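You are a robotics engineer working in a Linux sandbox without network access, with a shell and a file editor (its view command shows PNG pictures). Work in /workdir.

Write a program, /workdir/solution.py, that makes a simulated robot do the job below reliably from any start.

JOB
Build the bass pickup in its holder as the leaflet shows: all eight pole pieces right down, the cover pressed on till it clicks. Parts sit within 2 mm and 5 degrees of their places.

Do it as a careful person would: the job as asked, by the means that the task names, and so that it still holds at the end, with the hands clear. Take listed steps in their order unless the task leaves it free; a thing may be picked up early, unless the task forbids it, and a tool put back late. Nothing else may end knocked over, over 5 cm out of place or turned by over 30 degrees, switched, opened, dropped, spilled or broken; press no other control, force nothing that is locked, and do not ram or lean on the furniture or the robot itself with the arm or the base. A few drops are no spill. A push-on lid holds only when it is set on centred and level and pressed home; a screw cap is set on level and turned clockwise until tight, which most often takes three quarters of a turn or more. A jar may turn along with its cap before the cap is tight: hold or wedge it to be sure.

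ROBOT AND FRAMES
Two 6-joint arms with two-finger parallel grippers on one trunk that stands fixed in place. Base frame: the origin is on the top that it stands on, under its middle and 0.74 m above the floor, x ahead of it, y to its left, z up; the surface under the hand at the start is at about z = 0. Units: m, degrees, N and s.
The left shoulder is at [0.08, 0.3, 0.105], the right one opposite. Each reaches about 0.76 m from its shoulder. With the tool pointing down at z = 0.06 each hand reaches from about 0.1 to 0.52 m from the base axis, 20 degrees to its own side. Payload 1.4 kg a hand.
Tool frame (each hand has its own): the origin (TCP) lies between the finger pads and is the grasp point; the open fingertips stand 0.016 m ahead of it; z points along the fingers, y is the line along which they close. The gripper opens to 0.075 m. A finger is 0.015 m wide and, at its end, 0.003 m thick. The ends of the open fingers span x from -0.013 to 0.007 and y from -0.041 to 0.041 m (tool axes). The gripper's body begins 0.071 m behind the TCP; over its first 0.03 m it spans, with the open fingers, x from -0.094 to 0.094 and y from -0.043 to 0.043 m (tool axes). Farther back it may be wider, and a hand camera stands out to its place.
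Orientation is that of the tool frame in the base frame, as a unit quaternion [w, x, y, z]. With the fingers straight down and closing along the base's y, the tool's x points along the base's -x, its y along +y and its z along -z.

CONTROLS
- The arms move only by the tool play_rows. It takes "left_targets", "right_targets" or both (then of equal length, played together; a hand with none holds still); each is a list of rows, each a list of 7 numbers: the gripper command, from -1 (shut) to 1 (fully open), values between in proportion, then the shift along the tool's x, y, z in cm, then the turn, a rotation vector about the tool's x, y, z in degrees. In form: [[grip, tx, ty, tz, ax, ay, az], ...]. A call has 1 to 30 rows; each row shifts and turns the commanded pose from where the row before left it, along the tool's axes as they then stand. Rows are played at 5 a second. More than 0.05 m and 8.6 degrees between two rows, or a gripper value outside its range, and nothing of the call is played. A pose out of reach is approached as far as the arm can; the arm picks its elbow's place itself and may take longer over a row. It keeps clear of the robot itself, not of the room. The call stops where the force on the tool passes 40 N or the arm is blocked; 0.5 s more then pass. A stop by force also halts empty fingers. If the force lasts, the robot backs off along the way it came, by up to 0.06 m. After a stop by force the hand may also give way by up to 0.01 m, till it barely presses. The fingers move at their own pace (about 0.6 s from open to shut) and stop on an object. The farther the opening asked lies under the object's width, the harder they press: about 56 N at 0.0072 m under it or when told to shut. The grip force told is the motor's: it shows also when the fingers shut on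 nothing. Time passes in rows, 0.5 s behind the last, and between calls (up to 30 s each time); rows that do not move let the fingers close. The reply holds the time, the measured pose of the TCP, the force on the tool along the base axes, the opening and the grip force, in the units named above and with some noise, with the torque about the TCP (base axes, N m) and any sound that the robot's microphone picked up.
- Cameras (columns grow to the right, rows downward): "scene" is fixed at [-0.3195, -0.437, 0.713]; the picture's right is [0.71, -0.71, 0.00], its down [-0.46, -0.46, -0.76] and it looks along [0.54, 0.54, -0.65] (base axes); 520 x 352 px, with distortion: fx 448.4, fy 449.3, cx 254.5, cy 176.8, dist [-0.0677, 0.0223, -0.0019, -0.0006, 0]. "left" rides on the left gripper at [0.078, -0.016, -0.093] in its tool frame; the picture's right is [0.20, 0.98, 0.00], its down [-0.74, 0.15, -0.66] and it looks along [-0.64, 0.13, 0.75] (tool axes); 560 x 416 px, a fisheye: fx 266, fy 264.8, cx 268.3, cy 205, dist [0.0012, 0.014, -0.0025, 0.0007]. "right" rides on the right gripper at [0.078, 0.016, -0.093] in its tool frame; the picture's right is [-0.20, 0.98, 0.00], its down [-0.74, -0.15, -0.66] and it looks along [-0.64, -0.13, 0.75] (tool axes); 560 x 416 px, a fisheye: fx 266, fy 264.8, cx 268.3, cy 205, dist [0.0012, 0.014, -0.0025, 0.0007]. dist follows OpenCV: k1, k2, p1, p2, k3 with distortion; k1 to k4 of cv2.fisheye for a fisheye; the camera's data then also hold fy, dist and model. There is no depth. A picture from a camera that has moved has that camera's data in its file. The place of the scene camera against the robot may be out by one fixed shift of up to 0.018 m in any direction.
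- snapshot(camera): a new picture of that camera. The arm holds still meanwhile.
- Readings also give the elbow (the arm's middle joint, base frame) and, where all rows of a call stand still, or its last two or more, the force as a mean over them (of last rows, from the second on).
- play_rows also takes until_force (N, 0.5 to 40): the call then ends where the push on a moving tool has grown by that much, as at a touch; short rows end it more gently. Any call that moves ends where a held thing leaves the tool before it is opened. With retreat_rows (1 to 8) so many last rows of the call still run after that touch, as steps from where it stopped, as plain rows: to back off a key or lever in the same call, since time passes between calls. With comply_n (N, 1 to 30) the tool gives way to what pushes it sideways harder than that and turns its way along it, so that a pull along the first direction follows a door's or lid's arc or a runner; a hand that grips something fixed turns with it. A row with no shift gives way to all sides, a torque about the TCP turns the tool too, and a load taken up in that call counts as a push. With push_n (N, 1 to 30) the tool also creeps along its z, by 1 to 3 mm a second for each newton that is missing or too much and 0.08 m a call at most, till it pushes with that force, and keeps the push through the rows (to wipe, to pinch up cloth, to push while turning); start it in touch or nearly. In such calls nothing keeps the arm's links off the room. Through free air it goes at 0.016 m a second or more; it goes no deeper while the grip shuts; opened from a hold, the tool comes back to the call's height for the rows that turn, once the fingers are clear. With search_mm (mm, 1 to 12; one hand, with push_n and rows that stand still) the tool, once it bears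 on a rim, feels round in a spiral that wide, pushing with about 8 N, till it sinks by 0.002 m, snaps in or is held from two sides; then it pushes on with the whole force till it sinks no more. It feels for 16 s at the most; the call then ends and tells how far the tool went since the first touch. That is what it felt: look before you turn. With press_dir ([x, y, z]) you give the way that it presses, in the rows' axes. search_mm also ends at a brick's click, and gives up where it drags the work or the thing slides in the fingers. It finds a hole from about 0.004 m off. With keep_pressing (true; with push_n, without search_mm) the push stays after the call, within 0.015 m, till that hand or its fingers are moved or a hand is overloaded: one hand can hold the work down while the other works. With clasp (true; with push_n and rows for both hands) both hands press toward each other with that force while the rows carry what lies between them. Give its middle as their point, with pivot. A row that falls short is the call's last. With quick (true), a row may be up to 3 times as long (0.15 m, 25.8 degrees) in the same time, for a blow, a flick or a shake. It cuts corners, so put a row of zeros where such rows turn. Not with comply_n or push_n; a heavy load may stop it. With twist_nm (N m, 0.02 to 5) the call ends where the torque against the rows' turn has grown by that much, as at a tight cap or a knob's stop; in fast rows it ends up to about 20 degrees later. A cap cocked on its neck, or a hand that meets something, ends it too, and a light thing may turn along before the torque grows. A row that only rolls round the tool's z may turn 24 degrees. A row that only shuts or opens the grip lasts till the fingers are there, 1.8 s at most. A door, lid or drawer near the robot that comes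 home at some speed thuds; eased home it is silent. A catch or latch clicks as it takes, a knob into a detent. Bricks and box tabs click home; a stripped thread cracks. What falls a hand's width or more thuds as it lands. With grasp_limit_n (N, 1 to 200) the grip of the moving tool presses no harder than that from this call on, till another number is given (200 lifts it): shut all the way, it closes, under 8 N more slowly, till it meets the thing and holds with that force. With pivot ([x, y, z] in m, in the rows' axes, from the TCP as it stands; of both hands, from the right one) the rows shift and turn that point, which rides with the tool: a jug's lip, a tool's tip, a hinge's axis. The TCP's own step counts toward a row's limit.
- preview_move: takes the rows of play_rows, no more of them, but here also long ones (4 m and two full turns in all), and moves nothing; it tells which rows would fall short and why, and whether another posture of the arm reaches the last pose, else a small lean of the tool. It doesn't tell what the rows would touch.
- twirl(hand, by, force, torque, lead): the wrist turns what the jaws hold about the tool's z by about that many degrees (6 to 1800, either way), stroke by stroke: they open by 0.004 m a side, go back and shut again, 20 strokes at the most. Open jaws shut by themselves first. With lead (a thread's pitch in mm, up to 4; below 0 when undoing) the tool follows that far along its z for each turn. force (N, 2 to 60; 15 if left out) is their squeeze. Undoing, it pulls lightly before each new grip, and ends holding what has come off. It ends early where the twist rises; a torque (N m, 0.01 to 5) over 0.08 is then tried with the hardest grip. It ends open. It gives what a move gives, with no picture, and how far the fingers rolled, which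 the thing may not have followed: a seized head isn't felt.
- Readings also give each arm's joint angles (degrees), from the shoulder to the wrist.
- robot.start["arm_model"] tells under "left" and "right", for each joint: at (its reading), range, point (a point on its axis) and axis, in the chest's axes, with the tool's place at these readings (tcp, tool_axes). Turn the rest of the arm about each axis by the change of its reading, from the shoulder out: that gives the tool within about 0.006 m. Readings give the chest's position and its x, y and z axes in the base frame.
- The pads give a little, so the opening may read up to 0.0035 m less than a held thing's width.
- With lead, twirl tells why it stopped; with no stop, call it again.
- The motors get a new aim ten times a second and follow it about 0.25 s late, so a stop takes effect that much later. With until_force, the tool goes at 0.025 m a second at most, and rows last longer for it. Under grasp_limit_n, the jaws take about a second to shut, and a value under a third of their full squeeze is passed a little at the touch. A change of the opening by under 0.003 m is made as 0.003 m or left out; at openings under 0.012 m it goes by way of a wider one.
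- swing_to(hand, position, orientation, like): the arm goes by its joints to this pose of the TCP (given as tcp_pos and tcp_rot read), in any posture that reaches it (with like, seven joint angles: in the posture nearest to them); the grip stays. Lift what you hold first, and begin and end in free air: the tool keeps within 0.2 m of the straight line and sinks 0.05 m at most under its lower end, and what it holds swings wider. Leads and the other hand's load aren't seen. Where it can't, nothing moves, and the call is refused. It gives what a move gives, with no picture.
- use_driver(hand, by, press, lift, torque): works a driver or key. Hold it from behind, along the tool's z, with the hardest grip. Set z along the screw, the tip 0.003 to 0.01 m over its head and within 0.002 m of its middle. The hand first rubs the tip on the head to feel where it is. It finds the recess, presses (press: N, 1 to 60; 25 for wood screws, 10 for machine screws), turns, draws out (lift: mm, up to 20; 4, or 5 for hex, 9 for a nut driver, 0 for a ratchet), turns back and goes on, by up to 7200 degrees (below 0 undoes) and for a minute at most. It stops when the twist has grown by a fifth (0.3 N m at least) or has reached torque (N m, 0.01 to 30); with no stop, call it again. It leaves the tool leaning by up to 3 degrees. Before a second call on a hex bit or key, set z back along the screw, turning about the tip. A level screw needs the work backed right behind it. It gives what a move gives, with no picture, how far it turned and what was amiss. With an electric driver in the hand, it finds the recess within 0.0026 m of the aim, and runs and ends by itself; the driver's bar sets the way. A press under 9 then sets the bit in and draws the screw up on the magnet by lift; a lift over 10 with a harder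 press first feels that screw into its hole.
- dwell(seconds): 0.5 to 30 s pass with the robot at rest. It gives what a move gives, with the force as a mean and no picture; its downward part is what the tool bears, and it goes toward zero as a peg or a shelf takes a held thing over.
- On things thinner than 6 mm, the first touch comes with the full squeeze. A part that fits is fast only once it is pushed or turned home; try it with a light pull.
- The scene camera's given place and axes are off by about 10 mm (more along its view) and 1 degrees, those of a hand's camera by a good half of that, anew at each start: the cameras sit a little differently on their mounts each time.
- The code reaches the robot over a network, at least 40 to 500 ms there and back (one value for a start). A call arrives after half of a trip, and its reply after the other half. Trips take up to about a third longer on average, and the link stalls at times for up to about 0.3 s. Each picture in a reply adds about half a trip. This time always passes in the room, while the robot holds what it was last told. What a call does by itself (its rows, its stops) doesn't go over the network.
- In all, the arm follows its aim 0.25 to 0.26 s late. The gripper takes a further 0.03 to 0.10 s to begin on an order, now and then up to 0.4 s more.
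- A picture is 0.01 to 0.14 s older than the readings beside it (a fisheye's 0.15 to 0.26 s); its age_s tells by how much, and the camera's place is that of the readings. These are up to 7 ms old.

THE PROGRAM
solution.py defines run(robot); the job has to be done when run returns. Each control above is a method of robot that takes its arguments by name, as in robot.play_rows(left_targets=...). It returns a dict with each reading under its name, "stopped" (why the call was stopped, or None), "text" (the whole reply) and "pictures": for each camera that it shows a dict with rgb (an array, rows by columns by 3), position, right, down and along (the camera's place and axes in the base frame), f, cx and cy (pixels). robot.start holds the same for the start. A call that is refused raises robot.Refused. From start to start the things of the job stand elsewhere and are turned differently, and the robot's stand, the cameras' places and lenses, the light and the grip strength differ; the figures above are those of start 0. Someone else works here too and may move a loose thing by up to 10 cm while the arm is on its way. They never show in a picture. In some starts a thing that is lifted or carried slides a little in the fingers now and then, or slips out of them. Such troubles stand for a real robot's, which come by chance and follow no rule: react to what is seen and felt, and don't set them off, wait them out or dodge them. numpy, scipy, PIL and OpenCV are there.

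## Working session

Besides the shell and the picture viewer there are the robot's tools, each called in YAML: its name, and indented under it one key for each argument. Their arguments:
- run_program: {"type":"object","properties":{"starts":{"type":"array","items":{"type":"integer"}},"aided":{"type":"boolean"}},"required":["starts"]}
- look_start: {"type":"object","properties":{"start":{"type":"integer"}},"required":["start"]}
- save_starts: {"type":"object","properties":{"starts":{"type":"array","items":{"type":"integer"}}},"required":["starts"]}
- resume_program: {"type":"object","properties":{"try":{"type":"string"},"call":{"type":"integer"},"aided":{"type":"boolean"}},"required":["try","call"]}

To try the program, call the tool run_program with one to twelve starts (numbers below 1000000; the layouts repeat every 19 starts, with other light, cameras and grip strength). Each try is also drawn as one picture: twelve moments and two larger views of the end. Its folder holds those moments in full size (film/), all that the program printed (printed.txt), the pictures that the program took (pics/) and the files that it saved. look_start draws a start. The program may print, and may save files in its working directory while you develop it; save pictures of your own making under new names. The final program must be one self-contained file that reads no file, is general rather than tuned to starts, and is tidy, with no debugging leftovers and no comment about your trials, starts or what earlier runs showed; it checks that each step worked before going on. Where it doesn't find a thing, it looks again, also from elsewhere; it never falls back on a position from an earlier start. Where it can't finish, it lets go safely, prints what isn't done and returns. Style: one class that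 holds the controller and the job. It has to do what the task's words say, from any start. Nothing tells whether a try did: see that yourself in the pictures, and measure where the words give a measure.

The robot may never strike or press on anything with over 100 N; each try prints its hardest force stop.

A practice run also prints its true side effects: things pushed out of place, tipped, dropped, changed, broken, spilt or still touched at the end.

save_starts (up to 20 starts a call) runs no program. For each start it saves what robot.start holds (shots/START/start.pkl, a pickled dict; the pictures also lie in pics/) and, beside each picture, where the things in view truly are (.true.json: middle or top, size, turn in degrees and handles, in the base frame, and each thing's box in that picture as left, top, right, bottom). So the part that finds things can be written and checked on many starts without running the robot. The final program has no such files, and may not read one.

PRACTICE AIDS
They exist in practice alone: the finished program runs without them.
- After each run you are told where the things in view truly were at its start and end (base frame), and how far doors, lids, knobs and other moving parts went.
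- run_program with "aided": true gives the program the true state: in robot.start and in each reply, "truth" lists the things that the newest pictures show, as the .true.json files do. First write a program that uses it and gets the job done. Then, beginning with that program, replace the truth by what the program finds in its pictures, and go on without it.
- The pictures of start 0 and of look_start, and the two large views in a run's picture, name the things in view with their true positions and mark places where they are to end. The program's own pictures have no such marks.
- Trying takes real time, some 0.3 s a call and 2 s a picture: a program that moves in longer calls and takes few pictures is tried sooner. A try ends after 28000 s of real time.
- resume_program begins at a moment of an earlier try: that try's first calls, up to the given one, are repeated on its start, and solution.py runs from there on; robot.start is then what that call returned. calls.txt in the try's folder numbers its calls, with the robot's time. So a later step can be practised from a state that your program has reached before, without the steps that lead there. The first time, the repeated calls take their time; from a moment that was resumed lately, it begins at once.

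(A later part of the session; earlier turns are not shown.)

```bash
cd /workdir; cut -c1-210 runs/015_start1/log.txt | grep -v -e nudge -e CHECKP | sed 's/+pla[^ ]* //; s/+pol[^ ]* //g; s/+coi[^ ]* //g' | head -250
```

```text
  4    look right  
  6    look right  
  8    look right  
 10    look right  
 13    look left  
 15    look left  
 17    look left  
 19    look left  
 19 survey ['cover', 'pole', 'pole', 'block', 'holder', 'pole', 'pole', 'pole', 'pole', 'pole', 'plate', 'pole', 'coil', 'coil']
 19 === fill plate left lean 5.000 cost 1.119 [0.19 0.21 0.02] [0.31 0.08 0.02]
 21    look left  
 22      settle 0 [ 0.78 -1.42 -0.   -0.28 -0.41 -0.48] h 12.3
 23      settle 1 [ 0.17  0.08 -0.   -0.09 -0.07  0.11] h 12.2
 24 lowered, left 0.332
 25 in hand [-0.25 -0.05 -0.2   0.01 -0.07  0.29] opening 0.053
 28    look left *pla:0.68/3 [T-E [ 0.71 -0.14 -0.2 ] tilt 0/0.6] 
 29      settle 0 [ 1.21 -0.05 -0.    0.06 -0.41 -0.1 ] h 5.4
 30    look left *pla:0.54/2 [T-E [ 0.45 -0.05  0.31] tilt 0/0.6] 
 30      settle 0 [ 1.66 -0.82 -0.   -0.17 -0.57 -0.17] h 5.4
 31      settle 1 [-0.45  1.29 -0.    0.2  -0.1   0.2 ] h 5.3
 32      settle 2 [ 0.91 -0.01 -0.   -0.22 -0.25 -0.15] h 5.4
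 33      settle 3 [ 1.03  0.39 -0.   -0.07 -0.36  0.25] h 5.3
 34      settle 4 [ 0.38 -0.29 -0.   -0.29 -0.15  0.24] h 5.3
 35 touch: depth 0.397 miss [ 0.6   0.44  0.   -0.26 -0.11  0.36] force [-1.8  2.7  2. ]
 36 pressed: depth [0.19 0.79 2.41] force [ 1.5 -1.3 10.6]
 40    look left [T-E [ 0.85 -0.37 -0.41] tilt 0/0.3] 
 40 seated [-0.17 -0.19  0.6   0.24  0.28 -0.18]
 40 === fill coil left lean 5.000 cost 0.812 [0.39 0.26 0.  ] [0.3  0.08 0.02]
 42    look left [T-E [ 0.85 -0.45 -0.39] tilt 0/0.3] 
 43      settle 0 [ 1.51  0.26 -0.   -0.04 -0.36  0.03] h 10.5
 44      settle 1 [-0.89  0.11 -0.   -0.    0.24  0.39] h 10.2
 45 lowered, left 0.680
 46 in hand [-0.99  0.39 -0.76  0.01  0.34  0.45] opening 0.021
 49    look left *coi:0.89/1 [T-E [ 0.85 -0.46 -0.32] tilt 0/0.2] [T-E [ 0.36 -0.06 -0.59] tilt 0/0.5] 
 50      settle 0 [ 0.4  -1.25 -0.   -0.4  -0.1  -0.07] h 6.0
 51      settle 1 [ 0.74 -0.24 -0.   -0.08 -0.24  0.05] h 5.7
 52    look left *coi:0.89/0 [T-E [ 0.21 -0.98  0.16] tilt 1/0.6] 
 52      settle 0 [ 1.07 -1.33 -0.   -0.14 -0.38 -0.05] h 5.5
 53      settle 1 [-0.53  1.23 -0.    0.18  0.12  0.05] h 5.1
 54      settle 2 [-0.51  0.26 -0.   -0.08  0.13  0.04] h 5.1
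 55      settle 3 [-0.18  0.2  -0.   -0.08  0.09 -0.26] h 5.0
 56 touch: depth 3.272 miss [-0.02  0.48  0.   -0.03  0.16 -0.19] force [-0.8  1.7  1.3]
 57 pressed: depth [ 0.69 -0.07  7.41] force [ 1.2 -0.4  9.4]
 61    look left [T-E [0.25 0.14 0.14] tilt 0/0.5] 
 61 seated [-0.3  -0.27 -0.01  0.26 -0.11  0.14]
 61 === fill coil left lean 5.000 cost 1.905 [ 0.4   0.04 -0.  ] [0.32 0.08 0.02]
 63    look left [T-E [0.39 0.17 0.02] tilt 0/0.2] 
 64      settle 0 [ 2.09  0.02 -0.   -0.33 -0.28  0.04] h 8.4
 65      settle 1 [ 0.04 -0.56 -0.   -0.53  0.25 -0.  ] h 8.4
 66 lowered, left -1.614
 67 in hand [ 0.97  0.28  1.53  0.05 -0.69 -0.01] opening 0.022
 70    look left *coi:0.84/3 [T-E [ 0.35 -0.67  0.  ] tilt 0/0.7] 
 71      settle 0 [-0.38 -1.21 -0.   -0.32 -0.02 -0.2 ] h 5.3
 72      settle 1 [ 1.06  0.51 -0.    0.15 -0.4   0.3 ] h 4.9
 73    look left *coi:0.83/0 [T-E [ 0.7  -0.85  0.32] tilt 1/0.5] 
 73      settle 0 [ 1.3  -0.11 -0.    0.12 -0.48  0.32] h 5.2
 74      settle 1 [ 0.48  0.15 -0.   -0.1  -0.12  0.12] h 5.1
 75      settle 2 [-0.5  -1.12 -0.   -0.36  0.08  0.13] h 5.1
 76      settle 3 [ 0.58  0.02 -0.   -0.09 -0.12  0.11] h 5.2
 77      settle 4 [ 0.45 -0.13 -0.   -0.1  -0.11  0.18] h 5.1
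 78 touch: depth 0.805 miss [ 0.48 -0.38  0.   -0.11 -0.11  0.17] force [-1.4  0.6  3. ]
 79 pressed: depth [ 0.57 -0.4   1.53] force [ 2.2 -3.2 11.6]
 80    look left *coi:0.89/0 [T-E [ 0.71 -0.85 -0.52] tilt 0/0.5] 
 82      settle 0 [ 0.6  -0.03 -0.   -0.11 -0.    0.25] h 5.9
 83    look left *coi:0.85/0 [T-E [ 0.87 -0.91 -0.18] tilt 1/0.7] 
 83      settle 0 [ 0.47 -1.25 -0.   -0.11 -0.1   0.11] h 5.7
 84      settle 1 [ 1.11  0.66 -0.    0.18 -0.18  0.17] h 5.7
 85      settle 2 [ 0.23 -0.36 -0.   -0.11  0.08  0.25] h 5.5
 86 touch: depth 0.446 miss [ 0.68  0.05  0.   -0.14  0.07  0.35] force [-1.8  2.4  1.6]
 87 pressed: depth [ 0.06 -0.52  1.16] force [ 1.1 -1.1 11.1]
 88    look left *coi:0.89/0 [T-E [ 0.68 -0.7  -0.69] tilt 0/0.4] 
 89      settle 0 [ 0.52 -0.03 -0.   -0.14  0.1   0.34] h 2.0
 90    look left *coi:0.88/0 [T-E [ 0.42 -1.17 -0.39] tilt 1/0.2] 
 91      settle 0 [ 0.44 -0.22 -0.   -0.12  0.14  0.31] h 6.0
 92      settle 1 [ 0.24 -0.15 -0.   -0.1   0.22  0.64] h 5.6
 93      settle 2 [ 0.61 -0.1  -0.   -0.1   0.17  0.22] h 5.6
 94      settle 3 [ 0.78  0.   -0.   -0.1   0.16  0.36] h 5.5
 95      settle 4 [-1.54  1.91 -0.    0.24  0.75  0.11] h 5.4
 96      settle 5 [ 1.06 -0.82 -0.   -0.32  0.17  0.07] h 5.5
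 97      settle 6 [-0.23  0.86 -0.   -0.    0.55  0.04] h 5.4
 98 touch: depth 0.222 miss [-0.14  1.18  0.    0.02  0.54  0.09] force [-0.5  2.   3.3]
 99 pressed: depth [0.27 0.71 1.28] force [-1.   1.9  9. ]
100    look left *coi:0.88/0 [T-E [ 1.3  -0.6  -0.66] tilt 0/0.3] 
102      settle 0 [-0.23  0.76 -0.   -0.01  0.59  0.03] h 3.9
103    look left *coi:0.83/0 [T-E [ 0.86 -0.98 -0.37] tilt 1/0.8] 
103      settle 0 [ 0.15 -0.08 -0.   -0.02  0.46  0.01] h 3.9
104 touch: depth 0.262 miss [ 0.06  0.91  0.   -0.09  0.61  0.11] force [-2.6  3.8  0.4]
105 pressed: depth [1.27 1.75 0.99] force [ 1.6  0.1 10.5]
106    look left hol:0.92/18 *coi:0.85/0 [T-E [ 0.69 -0.2  -0.61] tilt 0/0.5] 
108      settle 0 [-0.66 -0.13 -0.   -0.1   0.67 -0.08] h 5.7
109    look left hol:0.92/17 *coi:0.86/0 [T-E [ 0.85 -0.95 -0.08] tilt 1/1.1] 
109      settle 0 [ 0.32 -0.33 -0.   -0.09  0.57  0.02] h 5.6
110      settle 1 [-0.56  0.43 -0.   -0.15  0.79  0.58] h 5.5
111      settle 2 [-0.02  0.4  -0.   -0.14  0.72 -0.02] h 5.4
112 touch: depth 0.055 miss [ 0.35  0.8   0.   -0.06  0.64  0.01] force [-2.2  2.7  2.7]
113 pressed: depth [0.96 1.41 0.99] force [ 1.1 -1.5 11.4]
114    look left *coi:0.90/0 [T-E [ 1.08 -1.41 -0.73] tilt 0/0.5] 
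115 SETBACK the coil does not go in
122    look left  
122 === fill coil left lean 5.000 cost 1.509 [0.16 0.   0.  ] [0.32 0.08 0.03]
124    look left  
125      settle 0 [ 1.84 -0.07 -0.   -0.29 -0.03  0.19] h 9.9
126      settle 1 [-0.84 -0.68 -0.   -0.43  0.55 -0.6 ] h 9.8
127      settle 2 [-0.7  -0.55 -0.   -0.39  0.46 -0.73] h 9.7
128 lowered, left 1.393
129 in hand [-0.71 -0.05 -1.36 -0.1   0.56 -0.69] opening 0.021
132    look left *coi:0.84/1 [T-E [ 0.73 -0.7   0.5 ] tilt 1/0.6] 
133      settle 0 [ 1.35  0.81 -0.   -0.15 -0.23  0.04] h 5.4
134      settle 1 [ 0.77  0.21 -0.   -0.3  -0.08  0.32] h 5.3
135    look left *coi:0.84/0 [T-E [ 0.84 -1.07 -0.21] tilt 0/0.3] 
135      settle 0 [ 1.35 -0.61 -0.   -0.33 -0.25  0.26] h 5.7
136      settle 1 [ 0.44  0.8  -0.   -0.31  0.06 -0.06] h 5.7
137      settle 2 [ 0.17  0.4  -0.   -0.39  0.12 -0.09] h 5.7
138 touch: depth 2.917 miss [-0.59  1.19  0.   -0.24  0.28 -0.08] force [-1.7  1.   1.1]
139 pressed: depth [0.39 0.6  4.48] force [ 0.3 -1.9 10.1]
143    look left [T-E [ 1.03 -0.38 -0.28] tilt 0/0.4] 
143 seated [-0.09  0.19  0.14 -0.02  0.05  0.1 ]
143 === fill pole right lean 35.000 cost 9.795 [ 0.07 -0.02 -0.  ] [0.3  0.05 0.03]
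148    look right pol:0.45/0 [T-E [ 1.03 -0.38 -0.28] tilt 0/0.4] 
148 SETBACK the pole is gone
148 === fill pole left lean 5.000 cost 1.217 [ 0.22  0.08 -0.  ] [0.3  0.1  0.03]
152    look left [T-E [ 1.01 -0.31 -0.3 ] tilt 0/0.6] 
153      settle 0 [ 0.97 -0.85 -0.   -0.37 -0.2   0.09] h 15.0
154      settle 1 [ 0.51 -0.41 -0.   -0.22 -0.09  0.29] h 14.8
155 lowered, left -0.016
156 in hand [ 0.69  0.11  0.05 -0.13 -0.21  0.  ] opening 0.008
159    look left *pol:1.00/2 [T-E [1.26 0.2  0.47] tilt 0/0.3] 
160      settle 0 [-0.53  0.19 -0.   -0.07  0.22  0.17] h 5.1
161    look left *pol:0.85/0 [T-E [ 0.44 -0.28  0.46] tilt 1/1.0] 
161      settle 0 [-0.32  0.34 -0.   -0.05  0.14  0.24] h 5.4
162 touch: depth 0.953 miss [-0.18  0.45  0.   -0.03  0.08  0.21] force [-0.6 -0.2  2.9]
163 pressed: depth [ 0.2  -0.23 12.34] force [-0.7 -0.4  3.7]
167    look left [T-E [ 0.26 -0.67 -1.27] tilt 0/0.5] 
167 seated [ 0.18 -0.45  1.2   0.38  0.05 -0.43]
167 === fill pole right lean 35.000 cost 9.346 [ 0.07 -0.02 -0.  ] [0.3  0.05 0.02]
171    look right pol:0.39/1 [T-E [ 0.26 -0.67 -1.27] tilt 0/0.5] 
171 SETBACK the pole is gone
171 === fill pole right lean 5.000 cost 1.351 [ 0.27 -0.25 -0.  ] [0.3  0.05 0.02]
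174    look right [T-E [ 0.3  -0.75 -1.26] tilt 0/0.5] 
175      settle 0 [ 1.1  -0.09 -0.06  0.   -0.04 -0.2 ] h 13.2
176      settle 1 [ 0.64 -0.06 -0.06  0.    0.04 -0.39] h 13.0
177 lowered, left 0.022
178 in hand [ 0.25  0.24 -0.02  0.02  0.25  0.  ] opening 0.008
181    look right *pol:1.00/0 [T-E [ 0.65 -1.    0.41] tilt 1/0.4] 
183      settle 0 [ 0.41  0.67 -0.01  0.13  0.01  0.07] h 4.7
184    look right *pol:0.99/0 [T-E [ 0.4  -0.34  0.38] tilt 1/0.7] 
184      settle 0 [ 0.16  0.33 -0.   -0.04 -0.08  0.09] h 4.7
185 touch: depth 1.576 miss [ 0.57 -0.09  0.   -0.12 -0.07 -0.01] force [-0.9  0.4  2.6]
186 pressed: depth [ 0.31 -0.26 12.09] force [-1.4 -1.3  4.3]
190    look right [T-E [ 0.57 -0.81  0.44] tilt 0/0.2] 
190 seated [-0.09 -0.27 -0.36  0.21 -0.01 -0.08]
190 === fill pole right lean 10.000 cost 1.752 [ 0.39 -0.26 -0.  ] [0.3  0.07 0.02]
192    look right [T-E [ 0.54 -0.84  0.44] tilt 0/0.2] 
193      settle 0 [-0.3   0.02 -0.03 -0.02 -0.28  0.  ] h 15.1
194 lowered, left -0.370
195 in hand [-0.22  0.39  0.37 -0.12 -0.27  0.  ] opening 0.008
198    look right *pol:0.69/2 [T-E [ 0.68 -0.85  0.26] tilt 0/0.3] [T-E [ 0.14 -0.76  1.1 ] tilt 0/0.3] 
199      settle 0 [-0.67  0.46 -0.    0.05 -0.01  0.11] h 3.7
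200    look right *pol:0.96/1 [T-E [-0.02 -1.35  0.32] tilt 1/0.8] 
200      settle 0 [-1.27  0.14 -0.   -0.29  0.09  0.25] h 3.8
201      settle 1 [-0.43  0.76 -0.   -0.24 -0.13  1.87] h 3.9
202      settle 2 [ 0.25 -0.28 -0.   -0.51 -0.38  0.06] h 4.0
203 touch: depth 1.742 miss [ 0.5  -0.15  0.   -0.48 -0.3   0.02] force [-2.  -4.2  1.3]
204 pressed: depth [-0.42  0.18 11.84] force [1.3 1.  4.8]
208    look right [T-E [ 0.52 -1.06  0.26] tilt 0/0.2] 
208 seated [-0.06  0.06 -0.15 -0.07 -0.09  0.04]
208 === fill pole right lean 10.000 cost 2.437 [ 0.24 -0.14  0.  ] [0.3  0.09 0.02]
210    look right [T-E [ 0.51 -1.05  0.25] tilt 0/0.1] 
211      settle 0 [ 0.32 -0.39 -0.06  0.18 -0.22 -0.39] h 15.0
212 lowered, left -0.557
213 in hand [ 0.19 -0.72  0.57 -0.04 -0.26  0.  ] opening 0.008
216    look right *pol:0.66/1 [T-E [ 0.46 -1.06  0.28] tilt 0/0.2] [T-E [ 0.55 -0.42  0.87] tilt 1/1.0] 
217      settle 0 [-1.5   1.19 -0.   -0.08  0.09  0.14] h 2.3
218      settle 1 [ 0.91 -0.79 -0.   -0.55 -0.47 -1.3 ] h 2.4
219    look right *pol:0.94/1 [T-E [ 0.74 -0.38  0.05] tilt 1/1.1] 
219      settle 0 [ 1.7  -2.1  -0.   -0.78 -0.53 -1.35] h 3.1
220      settle 1 [-0.21  0.7  -0.   -0.06  0.2   2.75] h 3.2
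221      settle 2 [ 0.01 -0.34 -0.   -0.37 -0.05  0.16] h 3.2
222 touch: depth 1.434 miss [ 0.13 -0.43  0.   -0.42 -0.02  0.14] force [-4.6 -6.4  1.2]
223 pressed: depth [0.66 0.54 8.27] force [0.1 1.2 3.3]
224 pressed: depth [ 1.07  0.63 12.22] force [ 3.1  6.8 10.5]
228    look right [T-E [ 0.35 -0.97  0.55] tilt 0/0.3] 
228 seated [-0.12  0.02 -0.41 -0.12 -0.05 -0.31]
228 === fill pole right lean 5.000 cost 2.226 [ 0.29 -0.14  0.  ] [0.32 0.05 0.03]
230    look right blo:1.00/47 pol:0.34/16 pol:0.53/2 [T-E [ 0.37 -0.99  0.59] tilt 0/0.3] 
231      settle 0 [ 0.57 -0.71 -0.03 -0.05  0.02 -0.26] h 13.0
232 lowered, left 0.010
233 in hand [-0.55 -0.61 -0.01 -0.03  0.23 -0.  ] opening 0.008
236    look right blo:1.00/19 *pol:0.93/2 pol:0.43/15 pol:0.31/9 pol:0.43/10 [T-E [ 1.06 -0.51 -0.25] tilt 1/0.9] 
237      settle 0 [-0.56  0.9  -0.   -0.   -0.01  0.32] h 4.0
238    look right *pol:0.93/1 pol:0.46/19 pol:0.43/15 pol:0.64/15 [T-E [ 1.45 -0.93  0.09] tilt 1/0.3] 
238      settle 0 [-1.21  1.28 -0.    0.04  0.13  0.36] h 3.8
239      settle 1 [ 0.78 -0.91 -0.   -0.31 -0.27  0.72] h 4.1
240      settle 2 [ 0.19  0.1  -0.   -0.13 -0.14  0.46] h 4.2
241 touch: depth 5.062 miss [ 0.34 -0.1   0.01 -0.19 -0.09  0.33] force [-1.5 -3.8  0.6]
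242 pressed: depth [ 1.02  1.14 12.41] force [-1.5 -2.6  3.8]
246    look right pol:0.57/16 pol:0.39/12 [T-E [ 1.18 -1.22  0.56] tilt 0/0.4] 
246 seated [-0.24 -0.48 -0.7   0.37 -0.05 -0.32]
246 === fill pole left lean 10.000 cost 2.432 [ 0.27 -0.06  0.  ] [0.32 0.1  0.03]
249    look left pol:0.33/3 pol:0.46/33 pol:0.27/4 [T-E [ 1.28 -1.3   0.29] tilt 0/0.3] 
250      settle 0 [ 0.83 -0.18 -0.   -0.04 -0.02 -0.1 ] h 12.7
251 lowered, left 0.149
252 in hand [ 0.55  0.26 -0.25 -0.1  -0.05  0.  ] opening 0.008
255    look left *pol:0.93/2 [T-E [ 1.28 -1.22  0.32] tilt 0/0.3] [T-E [ 0.04 -0.67  0.85] tilt 1/0.1] 
256      settle 0 [ 0.01 -0.29 -0.   -0.13 -0.09 -0.13] h 5.0
257    look left *pol:1.00/1 [T-E [ 0.16 -1.12  1.06] tilt 1/0.7] 
257      settle 0 [ 0.11 -0.01 -0.   -0.1  -0.01 -0.1 ] h 4.9
258 touch: depth 1.535 miss [ 0.88  0.66  0.   -0.09  0.04  0.07] force [-1.3  1.5  2.7]
259 pressed: depth [ 0.33  0.43 12.38] force [ 2.2 -0.6  4.7]
263    look left [T-E [-0.15 -0.68  1.26] tilt 0/0.3] 
263 seated [-0.17  0.02 -1.24 -0.07 -0.04 -0.05]
263 === fill pole left lean 10.000 cost 2.829 [ 0.28 -0.1   0.  ] [0.32 0.07 0.03]
265    look left blo:1.00/17 pol:0.63/22 [T-E [-0.18 -0.67  1.25] tilt 0/0.3] 
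266      settle 0 [ 0.23  0.48 -0.    0.12  0.06 -0.16] h 12.3
268 lowered, left -0.834
269 in hand [-0.12  0.48  0.65 -0.17  0.03 -0.  ] opening 0.008
272    look left *pol:0.73/2 [T-E [ 0.96 -0.37 -0.19] tilt 0/0.1] 
273      settle 0 [ 0.77 -0.19 -0.   -0.07  0.05  0.02] h 3.7
274    look left *pol:0.93/0 [T-E [ 0.37 -0.99  0.06] tilt 0/0.6] 
274      settle 0 [ 0.85  0.22 -0.   -0.04  0.09  0.12] h 3.9
275      settle 1 [-0.63 -0.57 -0.   -0.25  0.55 -0.85] h 3.5
276      settle 2 [ 0.41  0.13 -0.   -0.01  0.25 -0.61] h 3.7
277 touch: depth 1.307 miss [ 0.59  0.07  0.   -0.01  0.24 -0.71] force [-0.8 -0.1  0.8]
278 pressed: depth [ 0.25 -0.28 11.52] force [0.1 0.5 6.4]
282    look left [T-E [ 0.07 -0.84  0.72] tilt 0/0.2] 
282 seated [-0.15  0.17 -0.76 -0.06 -0.07  0.64]
285    look right cov:1.00/13 [T-E [ 0.07 -0.83  0.72] tilt 0/0.3] 
285 === fill pole right lean 35.000 cost 10.211 [ 0.07 -0.02 -0.  ] [0.32 0.08 0.03]
287    look right pol:0.42/2 [T-E [ 0.07 -0.83  0.72] tilt 0/0.3] 
287 SETBACK the pole is gone
289    look right [T-E [ 0.09 -0.81  0.72] tilt 0/0.3] 
289 === fill pole right lean 35.000 cost 10.126 [ 0.07 -0.02 -0.  ] [0.32 0.08 0.03]
291    look right pol:0.45/2 [T-E [ 0.09 -0.81  0.72] tilt 0/0.3] 
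291 SETBACK the pole is gone
293    look right [T-E [ 0.09 -0.8   0.71] tilt 0/0.3] 
293 === fill pole right lean 35.000 cost 10.152 [ 0.07 -0.02 -0.  ] [0.32 0.08 0.03]
295    look right pol:0.45/1 [T-E [ 0.09 -0.8   0.71] tilt 0/0.3] 
295 SETBACK the pole is gone
297    look right [T-E [ 0.1  -0.78  0.71] tilt 0/0.3] 
297 === fill pole right lean 35.000 cost 10.241 [ 0.07 -0.02 -0.  ] [0.32 0.08 0.03]
299    look right pol:0.52/2 [T-E [ 0.16 -0.77  0.71] tilt 0/0.3] 
300      settle 0 [-0.75  1.1  -0.04  0.83  0.03  0.04] h 16.0
301    >> right hand out of reach, approached as far as the arm can: row 1 (row 1: the arm would meet the robot's body; short by 0.006 m and 2.0 degrees)
302 Traceback (most recent call last):
  File "solution.py", line 1525, in run
    eval(ENTRY)
    ~~~~^^^^^^^
  File "<string>", line 1, in <module>
  File "solution.py", line 1459, in build
    self.fill(self.seats_on(coil, "pole", [(x, 0, 0) for x in np.arange(-1.5, 2) * PITCH]))
```

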